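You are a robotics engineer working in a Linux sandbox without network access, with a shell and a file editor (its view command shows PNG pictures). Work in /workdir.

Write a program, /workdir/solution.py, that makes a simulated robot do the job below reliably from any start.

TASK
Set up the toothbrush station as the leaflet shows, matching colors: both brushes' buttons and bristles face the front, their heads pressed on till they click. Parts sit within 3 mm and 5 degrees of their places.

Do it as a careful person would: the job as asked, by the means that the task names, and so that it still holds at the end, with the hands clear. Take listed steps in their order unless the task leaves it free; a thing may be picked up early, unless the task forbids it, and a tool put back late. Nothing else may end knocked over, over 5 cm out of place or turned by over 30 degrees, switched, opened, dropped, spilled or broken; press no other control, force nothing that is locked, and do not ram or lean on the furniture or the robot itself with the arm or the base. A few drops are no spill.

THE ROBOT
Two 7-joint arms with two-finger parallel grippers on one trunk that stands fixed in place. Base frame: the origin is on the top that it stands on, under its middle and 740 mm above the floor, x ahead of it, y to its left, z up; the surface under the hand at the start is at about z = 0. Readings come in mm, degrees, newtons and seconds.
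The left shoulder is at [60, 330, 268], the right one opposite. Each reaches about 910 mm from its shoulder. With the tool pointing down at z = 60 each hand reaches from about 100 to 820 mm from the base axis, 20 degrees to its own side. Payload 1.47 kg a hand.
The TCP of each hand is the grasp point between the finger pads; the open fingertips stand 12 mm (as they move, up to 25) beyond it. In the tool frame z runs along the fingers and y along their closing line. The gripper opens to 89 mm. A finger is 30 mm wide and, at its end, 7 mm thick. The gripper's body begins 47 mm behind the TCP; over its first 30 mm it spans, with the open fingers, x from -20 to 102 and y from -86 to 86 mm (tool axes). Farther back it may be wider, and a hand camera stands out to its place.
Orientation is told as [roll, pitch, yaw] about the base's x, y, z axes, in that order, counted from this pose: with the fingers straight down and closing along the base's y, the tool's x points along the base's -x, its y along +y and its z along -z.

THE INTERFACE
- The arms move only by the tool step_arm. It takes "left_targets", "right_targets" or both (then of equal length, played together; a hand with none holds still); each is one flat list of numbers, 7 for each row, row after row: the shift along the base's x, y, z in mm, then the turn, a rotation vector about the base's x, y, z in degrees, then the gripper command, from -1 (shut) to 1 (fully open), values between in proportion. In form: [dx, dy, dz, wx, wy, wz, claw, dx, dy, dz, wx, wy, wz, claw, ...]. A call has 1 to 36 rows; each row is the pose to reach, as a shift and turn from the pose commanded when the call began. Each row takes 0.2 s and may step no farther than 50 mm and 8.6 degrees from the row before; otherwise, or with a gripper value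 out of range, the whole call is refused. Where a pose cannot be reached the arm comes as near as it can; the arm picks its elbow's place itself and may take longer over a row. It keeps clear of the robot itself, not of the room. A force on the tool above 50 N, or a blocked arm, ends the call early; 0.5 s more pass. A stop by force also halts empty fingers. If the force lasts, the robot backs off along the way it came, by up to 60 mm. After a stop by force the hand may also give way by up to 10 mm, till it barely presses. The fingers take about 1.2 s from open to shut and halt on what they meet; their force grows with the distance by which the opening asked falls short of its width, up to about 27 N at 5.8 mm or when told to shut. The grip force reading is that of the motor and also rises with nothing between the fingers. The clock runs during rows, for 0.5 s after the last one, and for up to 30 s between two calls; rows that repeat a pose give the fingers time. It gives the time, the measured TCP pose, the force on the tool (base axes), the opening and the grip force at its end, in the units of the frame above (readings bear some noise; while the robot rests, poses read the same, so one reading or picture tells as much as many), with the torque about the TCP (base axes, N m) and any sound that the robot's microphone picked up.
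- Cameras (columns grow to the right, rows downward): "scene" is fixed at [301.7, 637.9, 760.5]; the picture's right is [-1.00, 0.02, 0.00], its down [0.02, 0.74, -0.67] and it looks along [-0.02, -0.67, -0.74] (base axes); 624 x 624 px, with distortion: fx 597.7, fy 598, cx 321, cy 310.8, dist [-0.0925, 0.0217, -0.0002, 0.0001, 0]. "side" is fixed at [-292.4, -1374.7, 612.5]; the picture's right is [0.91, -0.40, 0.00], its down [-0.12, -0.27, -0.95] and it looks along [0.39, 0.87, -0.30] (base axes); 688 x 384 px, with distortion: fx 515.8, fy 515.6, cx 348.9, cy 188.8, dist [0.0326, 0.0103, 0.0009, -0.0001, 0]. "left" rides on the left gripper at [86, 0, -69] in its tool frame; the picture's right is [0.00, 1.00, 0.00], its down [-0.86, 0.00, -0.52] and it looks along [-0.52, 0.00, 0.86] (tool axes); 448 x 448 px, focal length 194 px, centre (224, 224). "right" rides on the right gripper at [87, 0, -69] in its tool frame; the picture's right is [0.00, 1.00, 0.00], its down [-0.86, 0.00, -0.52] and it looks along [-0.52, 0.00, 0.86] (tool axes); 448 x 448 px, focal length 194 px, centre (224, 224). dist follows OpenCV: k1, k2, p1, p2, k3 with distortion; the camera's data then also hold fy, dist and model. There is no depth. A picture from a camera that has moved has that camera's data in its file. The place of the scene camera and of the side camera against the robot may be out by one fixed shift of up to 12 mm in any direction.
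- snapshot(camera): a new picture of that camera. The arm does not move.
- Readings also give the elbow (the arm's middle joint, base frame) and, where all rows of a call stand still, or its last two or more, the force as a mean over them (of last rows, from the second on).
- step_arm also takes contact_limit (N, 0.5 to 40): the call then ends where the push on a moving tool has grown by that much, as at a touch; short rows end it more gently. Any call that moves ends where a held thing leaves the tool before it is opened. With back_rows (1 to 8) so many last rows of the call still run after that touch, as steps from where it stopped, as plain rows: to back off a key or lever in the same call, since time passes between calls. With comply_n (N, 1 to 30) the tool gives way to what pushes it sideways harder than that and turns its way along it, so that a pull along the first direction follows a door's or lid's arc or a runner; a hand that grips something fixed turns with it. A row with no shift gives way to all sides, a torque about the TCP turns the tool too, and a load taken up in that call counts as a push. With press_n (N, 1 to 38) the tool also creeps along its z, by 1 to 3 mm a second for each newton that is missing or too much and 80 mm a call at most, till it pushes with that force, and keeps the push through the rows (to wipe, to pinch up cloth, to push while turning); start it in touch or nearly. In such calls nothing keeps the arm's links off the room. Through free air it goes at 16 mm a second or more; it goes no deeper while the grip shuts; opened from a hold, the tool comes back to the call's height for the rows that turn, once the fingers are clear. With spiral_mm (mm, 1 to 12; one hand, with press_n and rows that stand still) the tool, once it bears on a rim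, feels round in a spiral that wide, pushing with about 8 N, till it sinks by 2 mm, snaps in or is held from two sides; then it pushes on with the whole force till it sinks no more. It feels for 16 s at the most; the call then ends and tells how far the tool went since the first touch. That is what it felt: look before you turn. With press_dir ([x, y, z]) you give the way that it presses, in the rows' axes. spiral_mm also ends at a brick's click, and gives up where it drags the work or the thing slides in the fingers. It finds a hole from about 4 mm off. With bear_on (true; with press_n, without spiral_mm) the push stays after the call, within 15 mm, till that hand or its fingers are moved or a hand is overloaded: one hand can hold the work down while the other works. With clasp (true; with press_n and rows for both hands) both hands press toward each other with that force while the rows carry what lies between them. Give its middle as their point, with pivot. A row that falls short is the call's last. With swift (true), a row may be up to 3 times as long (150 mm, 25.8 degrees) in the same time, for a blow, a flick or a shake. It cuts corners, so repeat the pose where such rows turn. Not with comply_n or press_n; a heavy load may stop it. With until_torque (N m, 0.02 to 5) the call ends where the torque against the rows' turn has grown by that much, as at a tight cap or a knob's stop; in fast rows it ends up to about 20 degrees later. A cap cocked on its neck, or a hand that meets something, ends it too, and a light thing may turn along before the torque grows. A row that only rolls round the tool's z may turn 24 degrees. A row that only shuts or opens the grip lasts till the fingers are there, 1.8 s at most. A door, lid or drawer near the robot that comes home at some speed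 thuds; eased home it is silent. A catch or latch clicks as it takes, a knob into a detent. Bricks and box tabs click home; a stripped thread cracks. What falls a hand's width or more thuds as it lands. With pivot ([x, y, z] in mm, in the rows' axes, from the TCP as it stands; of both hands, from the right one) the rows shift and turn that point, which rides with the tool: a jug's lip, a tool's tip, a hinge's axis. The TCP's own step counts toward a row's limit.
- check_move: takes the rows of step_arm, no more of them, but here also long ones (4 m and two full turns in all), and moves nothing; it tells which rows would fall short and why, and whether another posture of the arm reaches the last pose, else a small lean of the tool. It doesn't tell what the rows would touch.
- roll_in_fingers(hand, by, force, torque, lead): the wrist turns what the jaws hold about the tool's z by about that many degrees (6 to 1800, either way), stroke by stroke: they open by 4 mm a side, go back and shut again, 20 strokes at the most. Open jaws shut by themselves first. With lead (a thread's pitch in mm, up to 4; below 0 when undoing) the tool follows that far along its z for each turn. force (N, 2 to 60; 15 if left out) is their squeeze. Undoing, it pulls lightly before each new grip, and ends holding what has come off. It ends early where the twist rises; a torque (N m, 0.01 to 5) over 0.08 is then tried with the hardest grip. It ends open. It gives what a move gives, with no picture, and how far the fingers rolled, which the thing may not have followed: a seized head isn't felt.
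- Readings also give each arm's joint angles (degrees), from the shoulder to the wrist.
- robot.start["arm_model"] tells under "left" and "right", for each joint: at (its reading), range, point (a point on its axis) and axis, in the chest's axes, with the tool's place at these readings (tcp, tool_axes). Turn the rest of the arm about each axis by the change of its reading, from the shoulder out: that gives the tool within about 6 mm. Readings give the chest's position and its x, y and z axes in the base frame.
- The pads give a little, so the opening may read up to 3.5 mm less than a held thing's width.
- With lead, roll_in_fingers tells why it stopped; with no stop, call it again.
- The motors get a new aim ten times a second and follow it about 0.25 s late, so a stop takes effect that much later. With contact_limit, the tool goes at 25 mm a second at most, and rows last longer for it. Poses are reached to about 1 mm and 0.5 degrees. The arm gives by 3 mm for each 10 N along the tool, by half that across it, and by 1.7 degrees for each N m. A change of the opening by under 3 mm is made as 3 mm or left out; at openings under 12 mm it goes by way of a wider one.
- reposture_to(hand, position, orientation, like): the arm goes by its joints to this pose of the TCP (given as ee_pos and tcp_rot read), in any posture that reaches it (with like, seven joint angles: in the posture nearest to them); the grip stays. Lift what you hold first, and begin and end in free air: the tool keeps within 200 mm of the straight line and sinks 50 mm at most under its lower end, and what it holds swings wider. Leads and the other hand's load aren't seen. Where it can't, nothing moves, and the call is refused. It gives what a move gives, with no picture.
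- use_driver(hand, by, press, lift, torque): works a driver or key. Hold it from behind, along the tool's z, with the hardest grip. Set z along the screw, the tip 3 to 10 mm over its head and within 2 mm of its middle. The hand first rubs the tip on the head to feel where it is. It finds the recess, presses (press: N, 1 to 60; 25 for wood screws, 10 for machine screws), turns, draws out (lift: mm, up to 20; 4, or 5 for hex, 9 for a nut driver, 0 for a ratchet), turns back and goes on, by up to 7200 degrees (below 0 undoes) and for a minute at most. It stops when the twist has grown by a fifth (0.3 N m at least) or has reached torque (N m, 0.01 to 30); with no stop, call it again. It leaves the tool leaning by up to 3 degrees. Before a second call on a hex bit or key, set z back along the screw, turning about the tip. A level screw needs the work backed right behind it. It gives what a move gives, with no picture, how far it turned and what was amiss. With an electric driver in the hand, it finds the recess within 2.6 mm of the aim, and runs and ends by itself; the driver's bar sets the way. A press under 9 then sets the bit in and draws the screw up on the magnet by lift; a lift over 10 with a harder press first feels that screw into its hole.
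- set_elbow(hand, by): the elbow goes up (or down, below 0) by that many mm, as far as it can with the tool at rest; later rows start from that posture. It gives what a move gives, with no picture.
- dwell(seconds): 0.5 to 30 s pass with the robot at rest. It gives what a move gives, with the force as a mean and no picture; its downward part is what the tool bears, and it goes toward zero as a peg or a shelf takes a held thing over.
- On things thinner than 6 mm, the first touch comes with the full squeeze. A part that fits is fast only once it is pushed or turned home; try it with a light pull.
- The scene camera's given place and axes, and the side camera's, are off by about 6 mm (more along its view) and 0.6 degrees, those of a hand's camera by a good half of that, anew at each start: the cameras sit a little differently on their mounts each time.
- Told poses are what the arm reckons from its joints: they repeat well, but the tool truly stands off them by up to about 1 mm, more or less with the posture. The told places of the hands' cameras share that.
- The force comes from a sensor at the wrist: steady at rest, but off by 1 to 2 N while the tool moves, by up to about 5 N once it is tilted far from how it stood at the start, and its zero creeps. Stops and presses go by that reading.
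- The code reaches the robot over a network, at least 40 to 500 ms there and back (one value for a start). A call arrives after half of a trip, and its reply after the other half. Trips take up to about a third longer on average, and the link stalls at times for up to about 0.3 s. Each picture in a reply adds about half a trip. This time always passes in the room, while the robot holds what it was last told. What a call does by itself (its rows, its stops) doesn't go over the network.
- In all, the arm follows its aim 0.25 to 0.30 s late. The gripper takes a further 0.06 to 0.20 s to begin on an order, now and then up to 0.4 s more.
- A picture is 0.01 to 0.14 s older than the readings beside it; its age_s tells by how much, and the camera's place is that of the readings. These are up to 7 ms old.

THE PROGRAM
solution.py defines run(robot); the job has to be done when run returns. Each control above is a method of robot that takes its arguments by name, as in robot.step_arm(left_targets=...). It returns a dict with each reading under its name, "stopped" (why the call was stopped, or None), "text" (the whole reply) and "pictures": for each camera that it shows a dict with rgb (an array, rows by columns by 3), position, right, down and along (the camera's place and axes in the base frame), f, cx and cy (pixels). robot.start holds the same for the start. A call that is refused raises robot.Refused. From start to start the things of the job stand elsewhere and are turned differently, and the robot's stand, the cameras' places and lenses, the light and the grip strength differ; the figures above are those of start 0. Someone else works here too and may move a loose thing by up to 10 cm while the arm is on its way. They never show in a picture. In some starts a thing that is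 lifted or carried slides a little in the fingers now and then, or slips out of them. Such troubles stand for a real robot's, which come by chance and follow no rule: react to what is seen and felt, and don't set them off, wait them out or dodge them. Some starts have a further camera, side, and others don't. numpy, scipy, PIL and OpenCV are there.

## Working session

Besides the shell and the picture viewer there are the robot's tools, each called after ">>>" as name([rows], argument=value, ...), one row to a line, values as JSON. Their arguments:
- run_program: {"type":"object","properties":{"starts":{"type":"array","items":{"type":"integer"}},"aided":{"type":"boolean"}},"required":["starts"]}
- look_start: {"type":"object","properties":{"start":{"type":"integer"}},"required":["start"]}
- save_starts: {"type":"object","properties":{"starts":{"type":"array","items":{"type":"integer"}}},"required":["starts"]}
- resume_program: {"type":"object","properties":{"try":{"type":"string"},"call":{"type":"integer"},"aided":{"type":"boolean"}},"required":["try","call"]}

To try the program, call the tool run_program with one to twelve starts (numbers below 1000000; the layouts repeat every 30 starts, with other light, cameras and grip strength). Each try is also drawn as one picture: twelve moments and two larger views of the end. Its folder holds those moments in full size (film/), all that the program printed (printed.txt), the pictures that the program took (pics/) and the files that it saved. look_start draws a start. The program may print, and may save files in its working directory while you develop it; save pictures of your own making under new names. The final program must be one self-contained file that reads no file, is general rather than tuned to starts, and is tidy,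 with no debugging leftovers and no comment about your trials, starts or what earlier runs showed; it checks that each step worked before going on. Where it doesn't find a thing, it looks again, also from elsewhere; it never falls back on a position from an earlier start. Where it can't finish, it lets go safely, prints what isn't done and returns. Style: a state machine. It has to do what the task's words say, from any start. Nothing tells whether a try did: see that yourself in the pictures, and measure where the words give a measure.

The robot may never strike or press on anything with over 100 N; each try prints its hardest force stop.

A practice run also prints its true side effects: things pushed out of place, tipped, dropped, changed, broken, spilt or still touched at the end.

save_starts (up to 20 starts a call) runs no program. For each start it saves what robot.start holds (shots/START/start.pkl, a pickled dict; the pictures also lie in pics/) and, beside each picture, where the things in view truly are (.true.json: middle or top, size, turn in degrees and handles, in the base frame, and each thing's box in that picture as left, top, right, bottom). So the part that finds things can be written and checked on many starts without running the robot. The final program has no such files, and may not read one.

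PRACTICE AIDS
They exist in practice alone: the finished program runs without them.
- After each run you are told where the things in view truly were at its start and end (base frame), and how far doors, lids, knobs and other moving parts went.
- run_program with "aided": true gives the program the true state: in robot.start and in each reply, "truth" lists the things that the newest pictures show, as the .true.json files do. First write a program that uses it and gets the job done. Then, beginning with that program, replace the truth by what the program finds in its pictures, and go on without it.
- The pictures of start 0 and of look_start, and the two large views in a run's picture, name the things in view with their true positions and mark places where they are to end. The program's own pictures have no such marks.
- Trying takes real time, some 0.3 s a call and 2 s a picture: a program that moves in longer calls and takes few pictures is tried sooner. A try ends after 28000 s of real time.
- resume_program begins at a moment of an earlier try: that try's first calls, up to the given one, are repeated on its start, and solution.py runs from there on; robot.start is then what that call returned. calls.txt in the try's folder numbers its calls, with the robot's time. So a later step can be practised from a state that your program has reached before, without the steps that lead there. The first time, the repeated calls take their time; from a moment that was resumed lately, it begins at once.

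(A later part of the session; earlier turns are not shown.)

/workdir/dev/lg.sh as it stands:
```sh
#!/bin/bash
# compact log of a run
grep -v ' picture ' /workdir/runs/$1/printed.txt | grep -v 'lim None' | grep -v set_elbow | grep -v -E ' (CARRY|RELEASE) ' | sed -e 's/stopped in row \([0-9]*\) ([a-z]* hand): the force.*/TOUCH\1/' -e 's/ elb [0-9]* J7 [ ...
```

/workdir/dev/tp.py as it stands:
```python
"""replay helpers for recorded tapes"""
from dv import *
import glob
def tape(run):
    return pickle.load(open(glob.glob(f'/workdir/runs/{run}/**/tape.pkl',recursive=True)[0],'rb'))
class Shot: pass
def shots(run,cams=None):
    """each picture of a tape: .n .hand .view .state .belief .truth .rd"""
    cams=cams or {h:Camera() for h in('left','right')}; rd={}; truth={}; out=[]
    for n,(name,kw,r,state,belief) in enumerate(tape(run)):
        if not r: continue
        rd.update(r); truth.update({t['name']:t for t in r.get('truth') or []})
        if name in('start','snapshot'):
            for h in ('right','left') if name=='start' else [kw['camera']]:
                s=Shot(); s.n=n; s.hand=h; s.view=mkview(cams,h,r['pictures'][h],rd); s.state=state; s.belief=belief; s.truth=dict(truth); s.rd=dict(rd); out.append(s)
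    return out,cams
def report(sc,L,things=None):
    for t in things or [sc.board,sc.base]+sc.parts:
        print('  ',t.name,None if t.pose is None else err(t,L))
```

View /tmp/m.png

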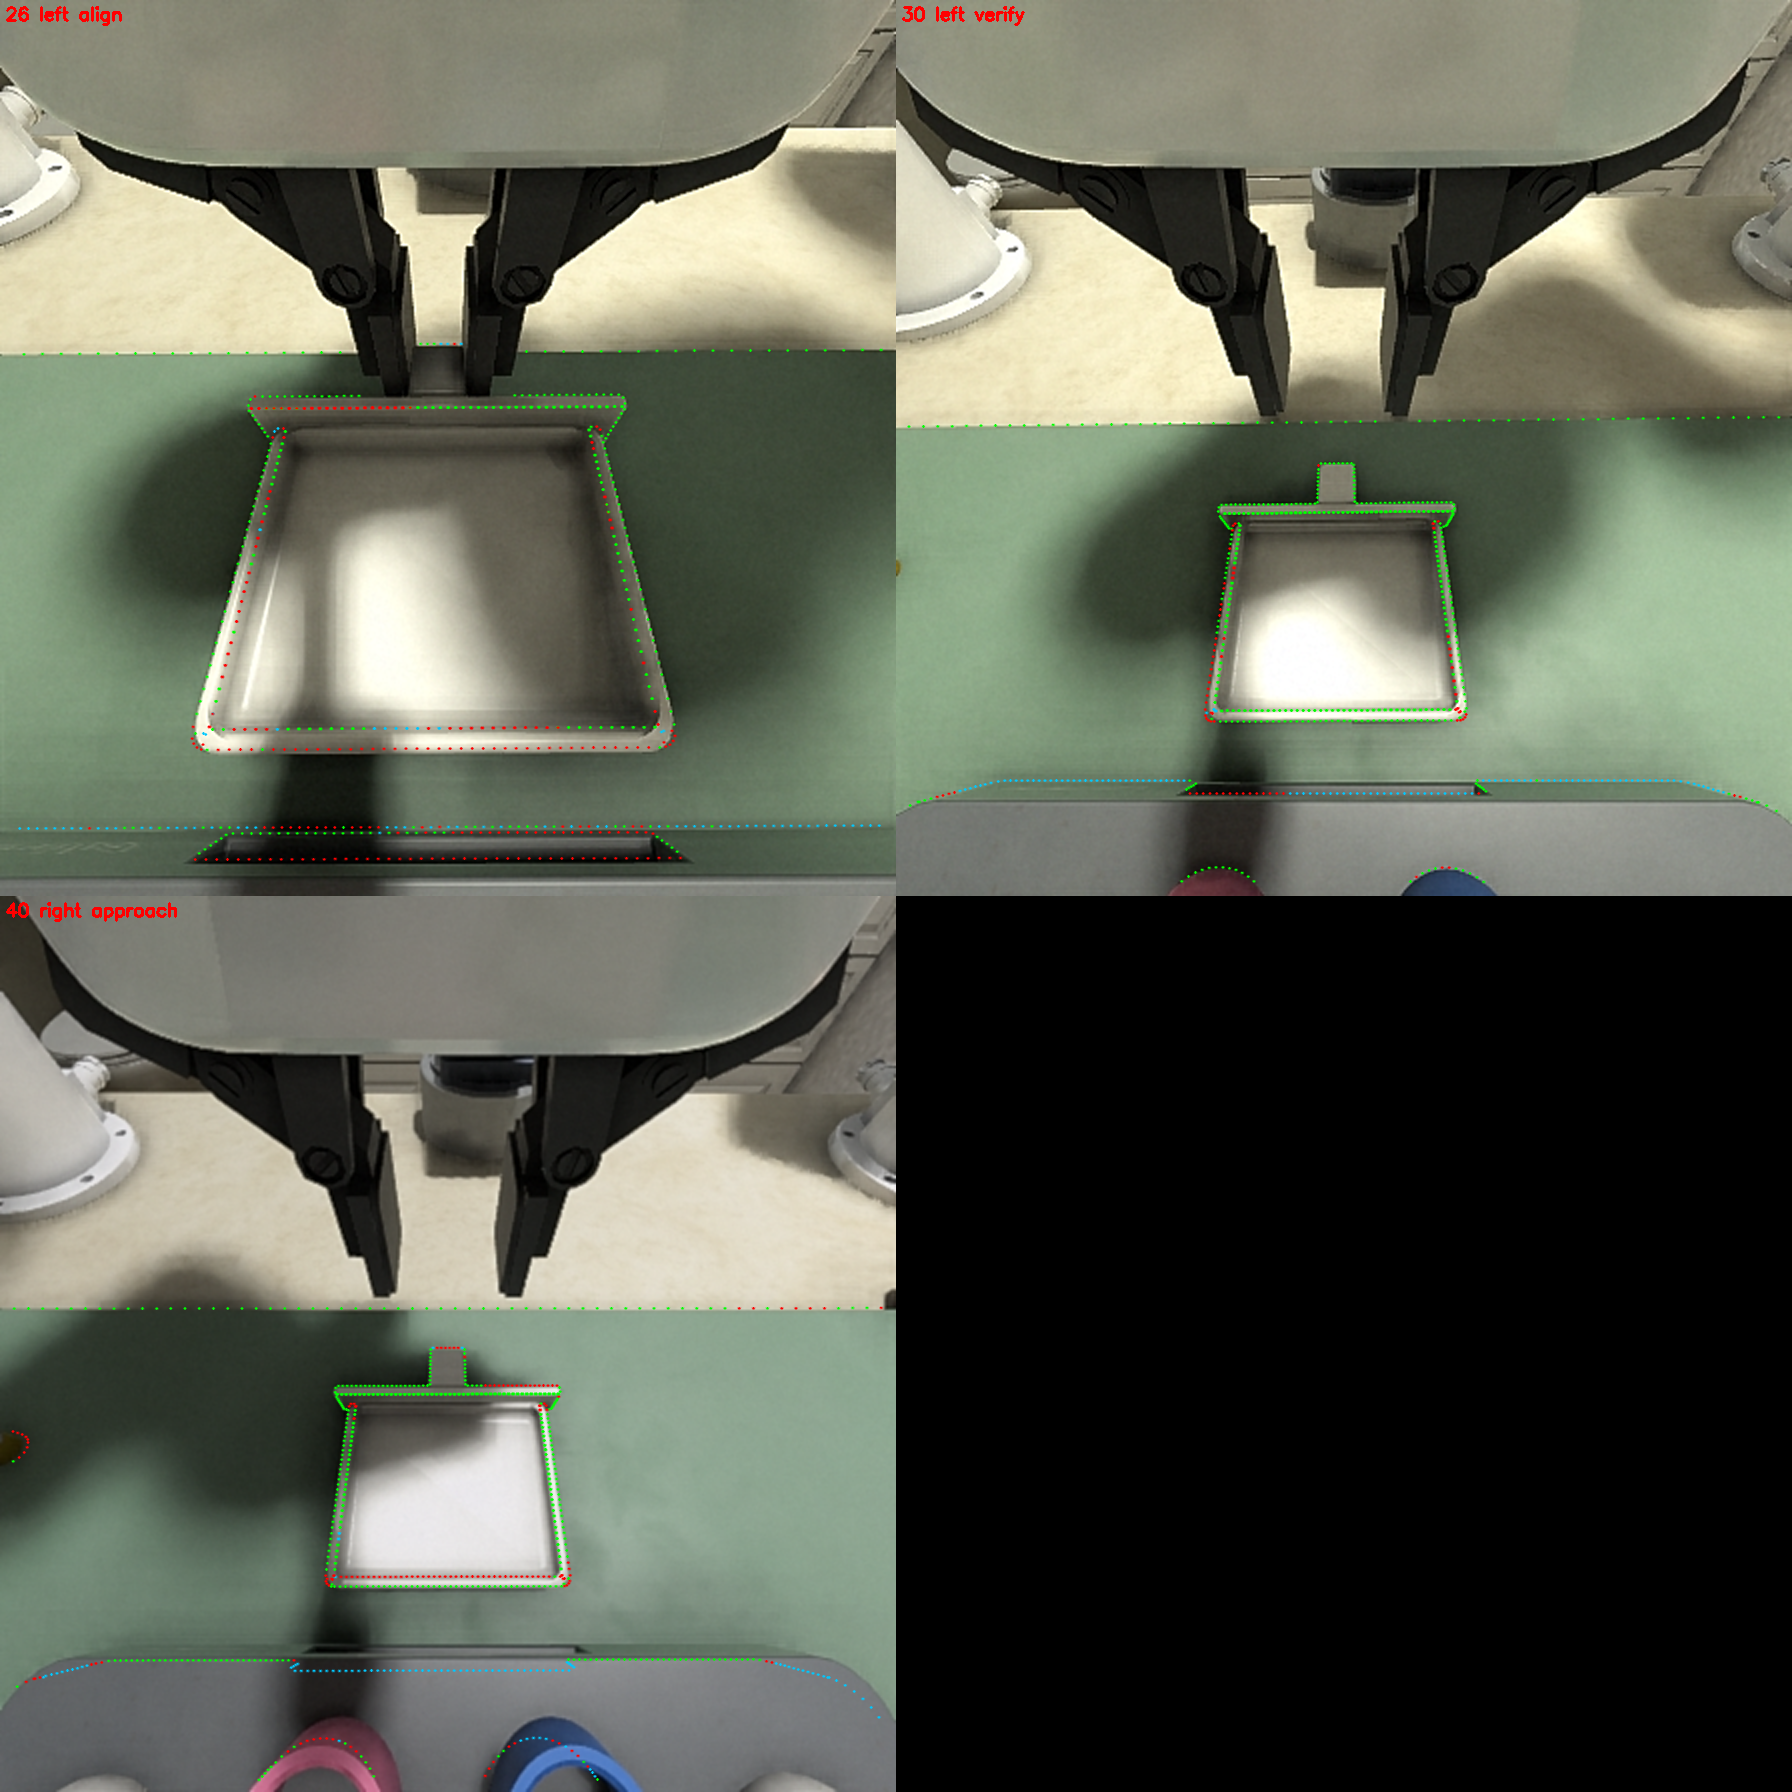

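```bash
cd /workdir; dev/lg.sh 019_start32 200 | tail -n +230 | grep -v -E '^ +(board|mounts)' | grep -v -E '^        (drawer|sand timer|yellow|green|cover|cup|pink|blue).* err \[ ?-?[0-2]\.[0-9]? +-?[0-2]\.[0-9]? +-?[0-3]\.[0-9]?\]' | head -210
```

```text
      FORGET base
  372  1118 APPROACH  0.3s drawer err [ 0.2  0.5 -0.9] yaw 0.0 lean 0.1/0 
        fits drawer:0.96/776 base:0.47/464 base:0.80/483 base:0.28/484
  372  1120 CHOOSE    0.0s drawer left hold z10 pick [ -0.1  -0.    0.   64.  323.9] place [ -0.    0.1  -0.   53.4 372.1] open 32 rel 30 SEAT
  376  1126 APPROACH  0.2s drawer err [ 0.7  0.4 -0.6] yaw -0.0 lean 0.0/0 
        fits drawer:0.96/775 base:0.82/486
      #183 l rows 7 lim 6 at [235.5, -29.4, 36.3] [0.1, 0.0, 0.1] miss [-0.5  0.2  0.1] F [0.2, 0.5, 0.0] gap 32.8  
  382  1135 GRASP     0.0s drawer err [ 0.8  0.3 -0.4] yaw -0.1 lean 0.1/0 
      #186 l rows 18 lim 3.0 at [263.9, -29.4, 42.6] [0.0, 0.1, 0.1] miss [ 0.4 -0.   0. ] F [0.2, 0.3, -0.4] gap 16.0  
      #187 l rows 18 lim 6 at [325.9, -29.6, 42.2] [0.0, 0.0, 0.0] miss [-5.  -0.2 -0.2] F [-0.3, 0.4, -0.1] gap 16.0 TOUCH18
  392  1159 INSERT    0.0s drawer err [ 1.1  0.3 -0.7] yaw -0.1 lean 0.1/0 | out -0.0
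  396  1166 VERIFY    0.2s drawer err [-0.   0.5 -0.5] yaw -0.2 lean 1.9/0 | off [0.7 1.  2.  0.1] placed True
        fits base:0.85/873 drawer:0.93/586
  396  1168 CHOOSE    0.4s sand timer left hold z68 pick [  0.    0.1   0.   16.2 365.6] place [ -0.    0.1  -0.   44.1 449.3] open 37.6 rel 35.6 SEAT
  401  1175 APPROACH  0.1s sand timer err [-0.8  0.5 -0.2] lean 0.0/0 
        fits sand timer:0.94/191 base:0.88/529
      #195 l rows 9 lim 6 at [478.3, 208.2, 86.3] [0.0, 0.1, 0.0] miss [ 0.1 -0.2  0.3] F [0.3, 0.1, 0.1] gap 37.9  
  408  1186 GRASP     0.0s sand timer err [-0.9  0.1 -0.1] lean 0.0/0 
  413  1200 ALIGN     0.2s sand timer err [ 0.4  0.  -1.7] lean 0.3/0 | in hand [-1.   0.2  0.9] [-0.1 -0.3 -0. ]
        fits base:0.89/1616 sand timer:0.95/208 sand timer:0.94/217 sand timer:0.94/223
      #199 l rows 14 lim 6 at [428.2, -29.3, 113.0] [-0.1, 0.4, 0.0] miss [0.5 0.2 4.9] F [1.2, 0.2, 0.7] gap 21.6 TOUCH14
  418  1212 INSERT    0.0s sand timer err [ 0.1  0.9 -1.1] lean 0.1/0 | out -0.1
  421  1219 VERIFY    0.1s sand timer err [-0.4  0.7 -1.2] lean 0.4/0 | off [-0.1  1.   0.5  0. ] placed True
        fits base:0.91/1474 sand timer:0.87/138
  426  1227 CHOOSE    0.2s yellow head right hold z68 pick [ -0.1   0.1 -91.7 117.  174. ] place [ -0.1   0.1 -90.  120.7 328.3] open 30 rel 28 SEAT
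  433  1237 APPROACH  0.1s yellow head err [-0.5 -0.1 -1.5] yaw -1.3 lean 0.3/0 
        fits yellow head:0.87/151 yellow head:0.87/150 base:0.90/740
      #209 r rows 8 lim 6 at [273.5, -230.1, 89.7] [-0.2, -0.5, -91.2] miss [ 0.  -0.2 -0. ] F [0.1, -0.3, 0.0] gap 30.8  
  439  1248 GRASP     0.0s yellow head err [-0.4  0.1 -1.5] yaw -1.3 lean 0.4/0 
  442  1259 ALIGN     0.2s yellow head err [ 0.1 -0.5 -1.9] yaw -0.3 lean 0.4/1 | in hand [ 0.2 -0.3  0.1] [-0.   0.8  0.1]
        fits base:0.91/1028 yellow head:0.86/133 yellow head:0.90/131 yellow head:0.90/132
      #213 r rows 13 lim 6 at [393.7, -133.0, 123.7] [-0.1, -0.9, -89.7] miss [0.  0.2 4.1] F [0.3, 0.5, 1.5] gap 14.0 TOUCH13
  447  1269 INSERT    0.0s yellow head err [-0.4 -0.1 -1.6] yaw -0.8 lean 0.2/1 | out -0.9
  450  1275 VERIFY    0.1s yellow head err [-0.1 -0.  -0.8] yaw 0.2 lean 1.5/1 | off [-0.1  0.5  1.4  0.3] placed True
        fits base:0.78/945 yellow head:0.81/135 yellow head:0.88/134
  450  1278 CHOOSE    0.9s cover right hold z104 pick [ -0.1   0.1 -15.   27.4 292.3] place [ -0.   -0.  -15.   23.6 343.7] open 33.5 rel 31.5 ASIDE
      FORGET sand timer
  457  1286 APPROACH  0.3s cover err [-0.3 -0.9 -2.6] lean 0.2/0 
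        fits cover:0.57/307 base:0.67/754 sand timer:0.17/45 sand timer:0.21/49 sand timer:0.00/0 sand timer:0.21/18 sand timer:0.00/0 sand timer:0.00/3 sand timer:0.00/0
  457  1286 CHOOSE    0.0s 
  470  1305 FIND      0.4s 
        base err [-0.5  0.5 -0.8] yaw -0.0 lean 0.2/0
        fits sand timer:0.83/316 sand timer:0.80/320 sand timer:0.32/294
  470  1309 CHOOSE    0.9s cover right hold z104 pick [ -0.1   0.2 -15.   27.2 292.4] place [ -0.   -0.  -15.   23.6 343.7] open 33.5 rel 31.5 ASIDE
      FORGET sand timer
  478  1322 APPROACH  0.3s cover err [ 0.2 -0.7 -2.9] lean 0.3/0 
        fits cover:0.60/309 base:0.62/723 sand timer:0.18/19 sand timer:0.35/40 sand timer:0.00/0 sand timer:0.00/17 sand timer:0.00/0 sand timer:0.00/0 sand timer:0.00/0
  478  1322 CHOOSE    0.0s 
      FORGET blue handle
  491  1344 FIND      1.3s 
        base err [ 0.2  2.7 -1.1] yaw 0.6 lean 0.2/0
        blue handle MISSING
        fits blue handle:0.00/0 blue handle:0.00/0 blue handle:0.62/17 blue handle:0.60/17 blue handle:0.33/149 blue handle:0.37/6 blue handle:0.00/0 blue handle:0.22/229 blue handle:0.22/303 blue han
  491  1344 CHOOSE    0.0s 
  510  1379 FIND      0.5s 
        base err [ 0.2  2.7 -1.1] yaw 0.6 lean 0.2/0
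        fits blue handle:0.85/755 blue handle:0.84/747 blue handle:0.85/755 blue handle:0.84/747
  517  1390 CHOOSE    0.8s cover right hold z104 pick [ -0.1   0.3 -15.   27.2 293.3] place [ -0.   -0.  -15.   23.6 343.7] open 33.5 rel 31.5 ASIDE
      FORGET sand timer
  521  1399 APPROACH  0.3s cover err [ 0.  -0.7 -3.2] lean 0.4/0 
        fits cover:0.54/308 base:0.63/755 sand timer:0.33/84 sand timer:0.24/45 sand timer:0.00/11 sand timer:0.00/0 sand timer:0.00/0 sand timer:0.00/0 sand timer:0.00/0
  521  1399 CHOOSE    0.0s 
      FORGET blue handle
  533  1425 FIND      1.3s 
        base err [ 0.2  2.7 -1.1] yaw 0.6 lean 0.2/0
        blue handle MISSING
        fits blue handle:0.29/42 blue handle:0.63/17 blue handle:0.09/45 blue handle:0.21/54 blue handle:0.00/12 blue handle:0.00/0 blue handle:0.12/128 blue handle:0.21/286 blue handle:0.39/155 blue 
  533  1425 CHOOSE    0.0s 
  552  1461 FIND      0.6s 
        base err [ 0.2  2.7 -1.1] yaw 0.6 lean 0.2/0
        fits blue handle:0.86/752 blue handle:0.86/750 blue handle:0.87/752 blue handle:0.86/750
  559  1473 CHOOSE    0.8s cover right hold z104 pick [ -0.    0.4 -15.   27.2 293.3] place [ -0.   -0.  -15.   23.6 343.7] open 33.5 rel 31.5 ASIDE
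      FORGET sand timer
  563  1481 APPROACH  0.3s cover err [ 0.1 -0.6 -3.4] lean 0.4/0 
        fits cover:0.60/274 base:0.69/771 sand timer:0.25/108 sand timer:0.23/64 sand timer:0.00/13 sand timer:0.00/0 sand timer:0.00/0 sand timer:0.00/0 sand timer:0.00/0
  563  1481 CHOOSE    0.0s 
      FORGET blue handle
  576  1504 FIND      1.2s 
        base err [ 0.2  2.7 -1.1] yaw 0.6 lean 0.2/0
        blue handle MISSING
        fits blue handle:0.29/44 blue handle:0.03/67 blue handle:0.21/49 blue handle:0.24/45 blue handle:0.00/149 blue handle:0.33/142 blue handle:0.16/50 blue handle:0.17/216 blue handle:0.26/155 blu
  576  1504 CHOOSE    0.0s 
  595  1536 FIND      0.5s 
        base err [ 0.2  2.7 -1.1] yaw 0.6 lean 0.2/0
        fits blue handle:0.86/761 blue handle:0.86/760 blue handle:0.86/761 blue handle:0.86/760
  602  1547 CHOOSE    0.7s cover right hold z104 pick [  0.    0.4 -15.   27.1 293.5] place [ -0.   -0.  -15.   23.6 343.7] open 33.5 rel 31.5 ASIDE
      FORGET sand timer
      FORGET green head
  605  1553 APPROACH  0.4s cover err [ 0.4 -0.6 -3.7] lean 0.4/0 
        fits cover:0.66/259 base:0.62/756 sand timer:0.19/89 sand timer:0.21/41 sand timer:0.13/10 sand timer:0.10/8 sand timer:0.00/0 sand timer:0.00/0 sand timer:0.00/0 green head:0.26/68 green head
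  605  1553 CHOOSE    0.0s 
  618  1574 FIND      0.7s 
        base err [ 0.2  2.7 -1.1] yaw 0.6 lean 0.2/0
        fits sand timer:0.84/322 sand timer:0.83/319 sand timer:0.41/269 sand timer:0.35/263 green head:0.88/261 green head:0.92/269 green head:0.88/260 green head:0.92/269
  618  1578 CHOOSE    0.9s cover right hold z104 pick [  0.    0.4 -15.   27.1 293.9] place [ -0.   -0.  -15.   23.6 343.7] open 33.5 rel 31.5 ASIDE
      FORGET sand timer
  626  1588 APPROACH  0.3s cover err [ 0.4 -1.  -3.9] lean 0.5/0 
        fits cover:0.66/259 base:0.63/759 sand timer:0.25/103 sand timer:0.21/61 sand timer:0.25/12 sand timer:0.00/0 sand timer:0.00/0 sand timer:0.00/0 sand timer:0.00/0
  626  1588 CHOOSE    0.0s 
      FORGET blue handle
  639  1609 FIND      1.3s 
        base err [ 0.2  2.7 -1.1] yaw 0.6 lean 0.2/0
        blue handle MISSING
        fits blue handle:0.32/43 blue handle:0.34/37 blue handle:0.14/49 blue handle:0.20/35 blue handle:0.21/138 blue handle:0.61/16 blue handle:0.31/31 blue handle:0.24/160 blue handle:0.18/169 blue
  639  1609 CHOOSE    0.0s 
  658  1644 FIND      0.5s 
        base err [ 0.2  2.7 -1.1] yaw 0.6 lean 0.2/0
        fits blue handle:0.87/761 blue handle:0.87/762 blue handle:0.87/761 blue handle:0.87/762
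  665  1655 CHOOSE    0.7s cover right hold z104 pick [  0.1   0.5 -15.   27.  293.9] place [ -0.   -0.  -15.   23.6 343.7] open 33.5 rel 31.5 ASIDE
      FORGET sand timer
  669  1661 APPROACH  0.3s cover err [ 0.6 -0.6 -4.1] lean 0.5/0 
        fits cover:0.66/261 base:0.68/748 sand timer:0.54/93 sand timer:0.24/61 sand timer:0.00/0 sand timer:0.00/0 sand timer:0.00/0 sand timer:0.00/0 sand timer:0.00/0
  669  1661 CHOOSE    0.0s 
  682  1683 FIND      0.5s 
        base err [ 0.2  2.7 -1.1] yaw 0.6 lean 0.2/0
        cover err [ 0.6 -0.6 -4.1] lean 0.5/0
        fits sand timer:0.78/324 sand timer:0.79/317 sand timer:0.25/261 sand timer:0.15/246
  682  1687 CHOOSE    0.9s cover right hold z104 pick [  0.1   0.5 -15.   27.  294.3] place [ -0.   -0.  -15.   23.6 343.7] open 33.5 rel 31.5 ASIDE
      FORGET sand timer
  690  1697 APPROACH  0.3s cover err [ 0.5 -0.5 -4.4] lean 0.6/0 
        fits cover:0.63/259 base:0.63/752 sand timer:0.21/105 sand timer:0.21/34 sand timer:0.08/13 sand timer:0.00/0 sand timer:0.00/14 sand timer:0.00/0 sand timer:0.00/0
  690  1697 CHOOSE    0.0s 
  703  1716 FIND      0.5s 
        base err [ 0.2  2.7 -1.1] yaw 0.6 lean 0.2/0
        cover err [ 0.5 -0.5 -4.4] lean 0.6/0
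        fits sand timer:0.81/317 sand timer:0.82/317 sand timer:0.41/292 sand timer:0.41/300
  703  1719 CHOOSE    0.9s cover right hold z104 pick [  0.1   0.6 -15.   27.  294.3] place [ -0.   -0.  -15.   23.6 343.7] open 33.5 rel 31.5 ASIDE
      FORGET sand timer
  711  1729 APPROACH  0.3s cover err [ 0.3 -0.5 -4.5] lean 0.6/0 
        fits cover:0.66/259 base:0.67/774 sand timer:0.29/101 sand timer:0.24/41 sand timer:0.28/22 sand timer:0.01/20 sand timer:0.03/8 sand timer:0.00/0 sand timer:0.00/0
  711  1729 CHOOSE    0.0s 
      FORGET blue handle
  724  1753 FIND      1.5s 
        base err [ 0.2  2.7 -1.1] yaw 0.6 lean 0.2/0
        cover err [ 0.3 -0.5 -4.5] lean 0.6/0
        blue handle MISSING
        fits blue handle:0.00/0 blue handle:0.00/0 blue handle:0.48/28 blue handle:0.16/49 blue handle:0.59/15 blue handle:0.00/13 blue handle:0.21/41 blue handle:0.21/264 blue handle:0.18/315 blue ha
  724  1753 CHOOSE    0.0s 
  743  1786 FIND      0.6s 
        base err [ 0.2  2.7 -1.1] yaw 0.6 lean 0.2/0
        cover err [ 0.3 -0.5 -4.5] lean 0.6/0
        fits blue handle:0.87/753 blue handle:0.87/751 blue handle:0.87/753 blue handle:0.87/751
  750  1801 CHOOSE    0.8s cover right hold z104 pick [  0.1   0.6 -15.   27.  294.2] place [ -0.   -0.  -15.   23.6 343.7] open 33.5 rel 31.5 ASIDE
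      FORGET sand timer
  754  1809 APPROACH  0.3s cover err [ 0.5 -0.7 -4.7] lean 0.6/0 
        fits cover:0.65/259 base:0.61/751 sand timer:0.22/31 sand timer:0.20/43 sand timer:0.00/7 sand timer:0.02/15 sand timer:0.00/0 sand timer:0.00/0 sand timer:0.15/75
  754  1809 CHOOSE    0.0s 
      FORGET blue handle
  766  1838 FIND      1.4s 
        base err [ 0.2  2.7 -1.1] yaw 0.6 lean 0.2/0
        cover err [ 0.5 -0.7 -4.7] lean 0.6/0
        blue handle MISSING
        fits blue handle:0.00/0 blue handle:0.14/2 blue handle:0.00/0 blue handle:0.36/31 blue handle:0.00/149 blue handle:0.00/12 blue handle:0.37/6 blue handle:0.14/283 blue handle:0.11/241 blue han
  766  1838 CHOOSE    0.0s 
  785  1874 FIND      0.6s 
        base err [ 0.2  2.7 -1.1] yaw 0.6 lean 0.2/0
        cover err [ 0.5 -0.7 -4.7] lean 0.6/0
        fits blue handle:0.85/756 blue handle:0.86/753 blue handle:0.85/752 blue handle:0.86/753
  792  1889 CHOOSE    0.8s cover right hold z104 pick [  0.1   0.6 -15.   27.  294.4] place [ -0.   -0.  -15.   23.6 343.7] open 33.5 rel 31.5 ASIDE
      FORGET sand timer
  796  1898 APPROACH  0.3s cover err [ 0.6 -0.8 -4.8] lean 0.7/0 
        fits cover:0.68/259 base:0.68/767 sand timer:0.41/30 sand timer:0.20/23 sand timer:0.20/76 sand timer:0.00/9 sand timer:0.13/17 sand timer:0.00/0 sand timer:0.00/0
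  796  1898 CHOOSE    0.0s 
      FORGET blue handle
  809  1931 FIND      1.3s 
        base err [ 0.2  2.7 -1.1] yaw 0.6 lean 0.2/0
        cover err [ 0.6 -0.8 -4.8] lean 0.7/0
        blue handle MISSING
        fits blue handle:0.33/39 blue handle:0.00/0 blue handle:0.15/45 blue handle:0.00/0 blue handle:0.05/99 blue handle:0.34/145 blue handle:0.47/56 blue handle:0.29/257 blue handle:0.17/210 blue h
  809  1931 CHOOSE    0.0s 
  829  1975 FIND      0.6s 
        base err [ 0.2  2.7 -1.1] yaw 0.6 lean 0.2/0
        cover err [ 0.6 -0.8 -4.8] lean 0.7/0
        fits blue handle:0.88/755 blue handle:0.87/751 blue handle:0.88/755 blue handle:0.87/751
  836  1989 CHOOSE    0.8s cover right hold z104 pick [  0.2   0.6 -15.   26.9 294.5] place [ -0.   -0.  -15.   23.6 343.7] open 33.5 rel 31.5 ASIDE
      FORGET sand timer
  840  1997 APPROACH  0.3s cover err [ 0.5 -0.6 -5. ] lean 0.7/0 
        fits cover:0.69/258 base:0.66/767 sand timer:0.25/104 sand timer:0.10/46 sand timer:0.15/13 sand timer:0.00/0 sand timer:0.00/14 sand timer:0.00/0 sand timer:0.00/0
  840  1997 CHOOSE    0.0s 
      FORGET blue handle
  853  2024 FIND      1.4s 
        base err [ 0.2  2.7 -1.1] yaw 0.6 lean 0.2/0
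        cover err [ 0.5 -0.6 -5. ] lean 0.7/0
        blue handle MISSING
        fits blue handle:0.16/96 blue handle:0.16/81 blue handle:0.20/36 blue handle:0.34/163 blue handle:0.00/12 blue handle:0.00/0 blue handle:0.50/11 blue handle:0.15/232 blue handle:0.19/289 blue 
  853  2024 CHOOSE    0.0s 
  872  2062 FIND      0.6s 
        base err [ 0.2  2.7 -1.1] yaw 0.6 lean 0.2/0
        cover err [ 0.5 -0.6 -5. ] lean 0.7/0
        fits blue handle:0.86/747 blue handle:0.87/747 blue handle:0.86/747 blue handle:0.87/747
  872  2062 CHOOSE    0.0s 
Not in place: green head, cover, cup, pink handle, blue handle, blue head, pink head
  878  2075 FINISH    0.0s 
```

```bash
cd /workdir/dev; cat > moves.py <<'EOF'
"""python moves.py RUN: when things truly moved while not near the fingers"""
from tp import *
for run in sys.argv[1:]:
    print(run); last={}; rd={}
    for n,(name,kw,r,state,belief) in enumerate(tape(run)):
        if not r: continue
        rd.update(r)
        for t in r.get('truth') or []:
            c=np.array(t['centre']); o=last.get(t['name'])
            if o is not None and (np.linalg.norm(c-o[0])>3) and state not in('carry','insert','back_off','press') :
                print('  ',n,name,state,'t=%.0f'%rd['time_s'],t['name'],o[0],'->',c,'yaw',o[2],t['yaw'],'tilt',t.get('tilt'),'last seen',o[1],'L',rd['left_ee_pos'],rd['left_finger_gap'],'R',rd['right_ee_pos'],rd['right_finger_gap'])
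            last[t['name']]=(c,n,t['yaw'])
        if r.get('stopped') and 'as much as was asked' not in r['stopped']: print('  ',n,'STOP',state,r['stopped'][:200], r.get('heard'))
EOF
OMP_NUM_THREADS=1 python moves.py 019_start32 019_start37 019_start48 019_start51 | cut -c1-260
```

```text
019_start32Traceback (most recent call last):
  File "/workdir/dev/moves.py", line 12, in <module>
    last[t['name']]=(c,n,t['yaw'])
                         ~^^^^^^^
KeyError: 'yaw'
```

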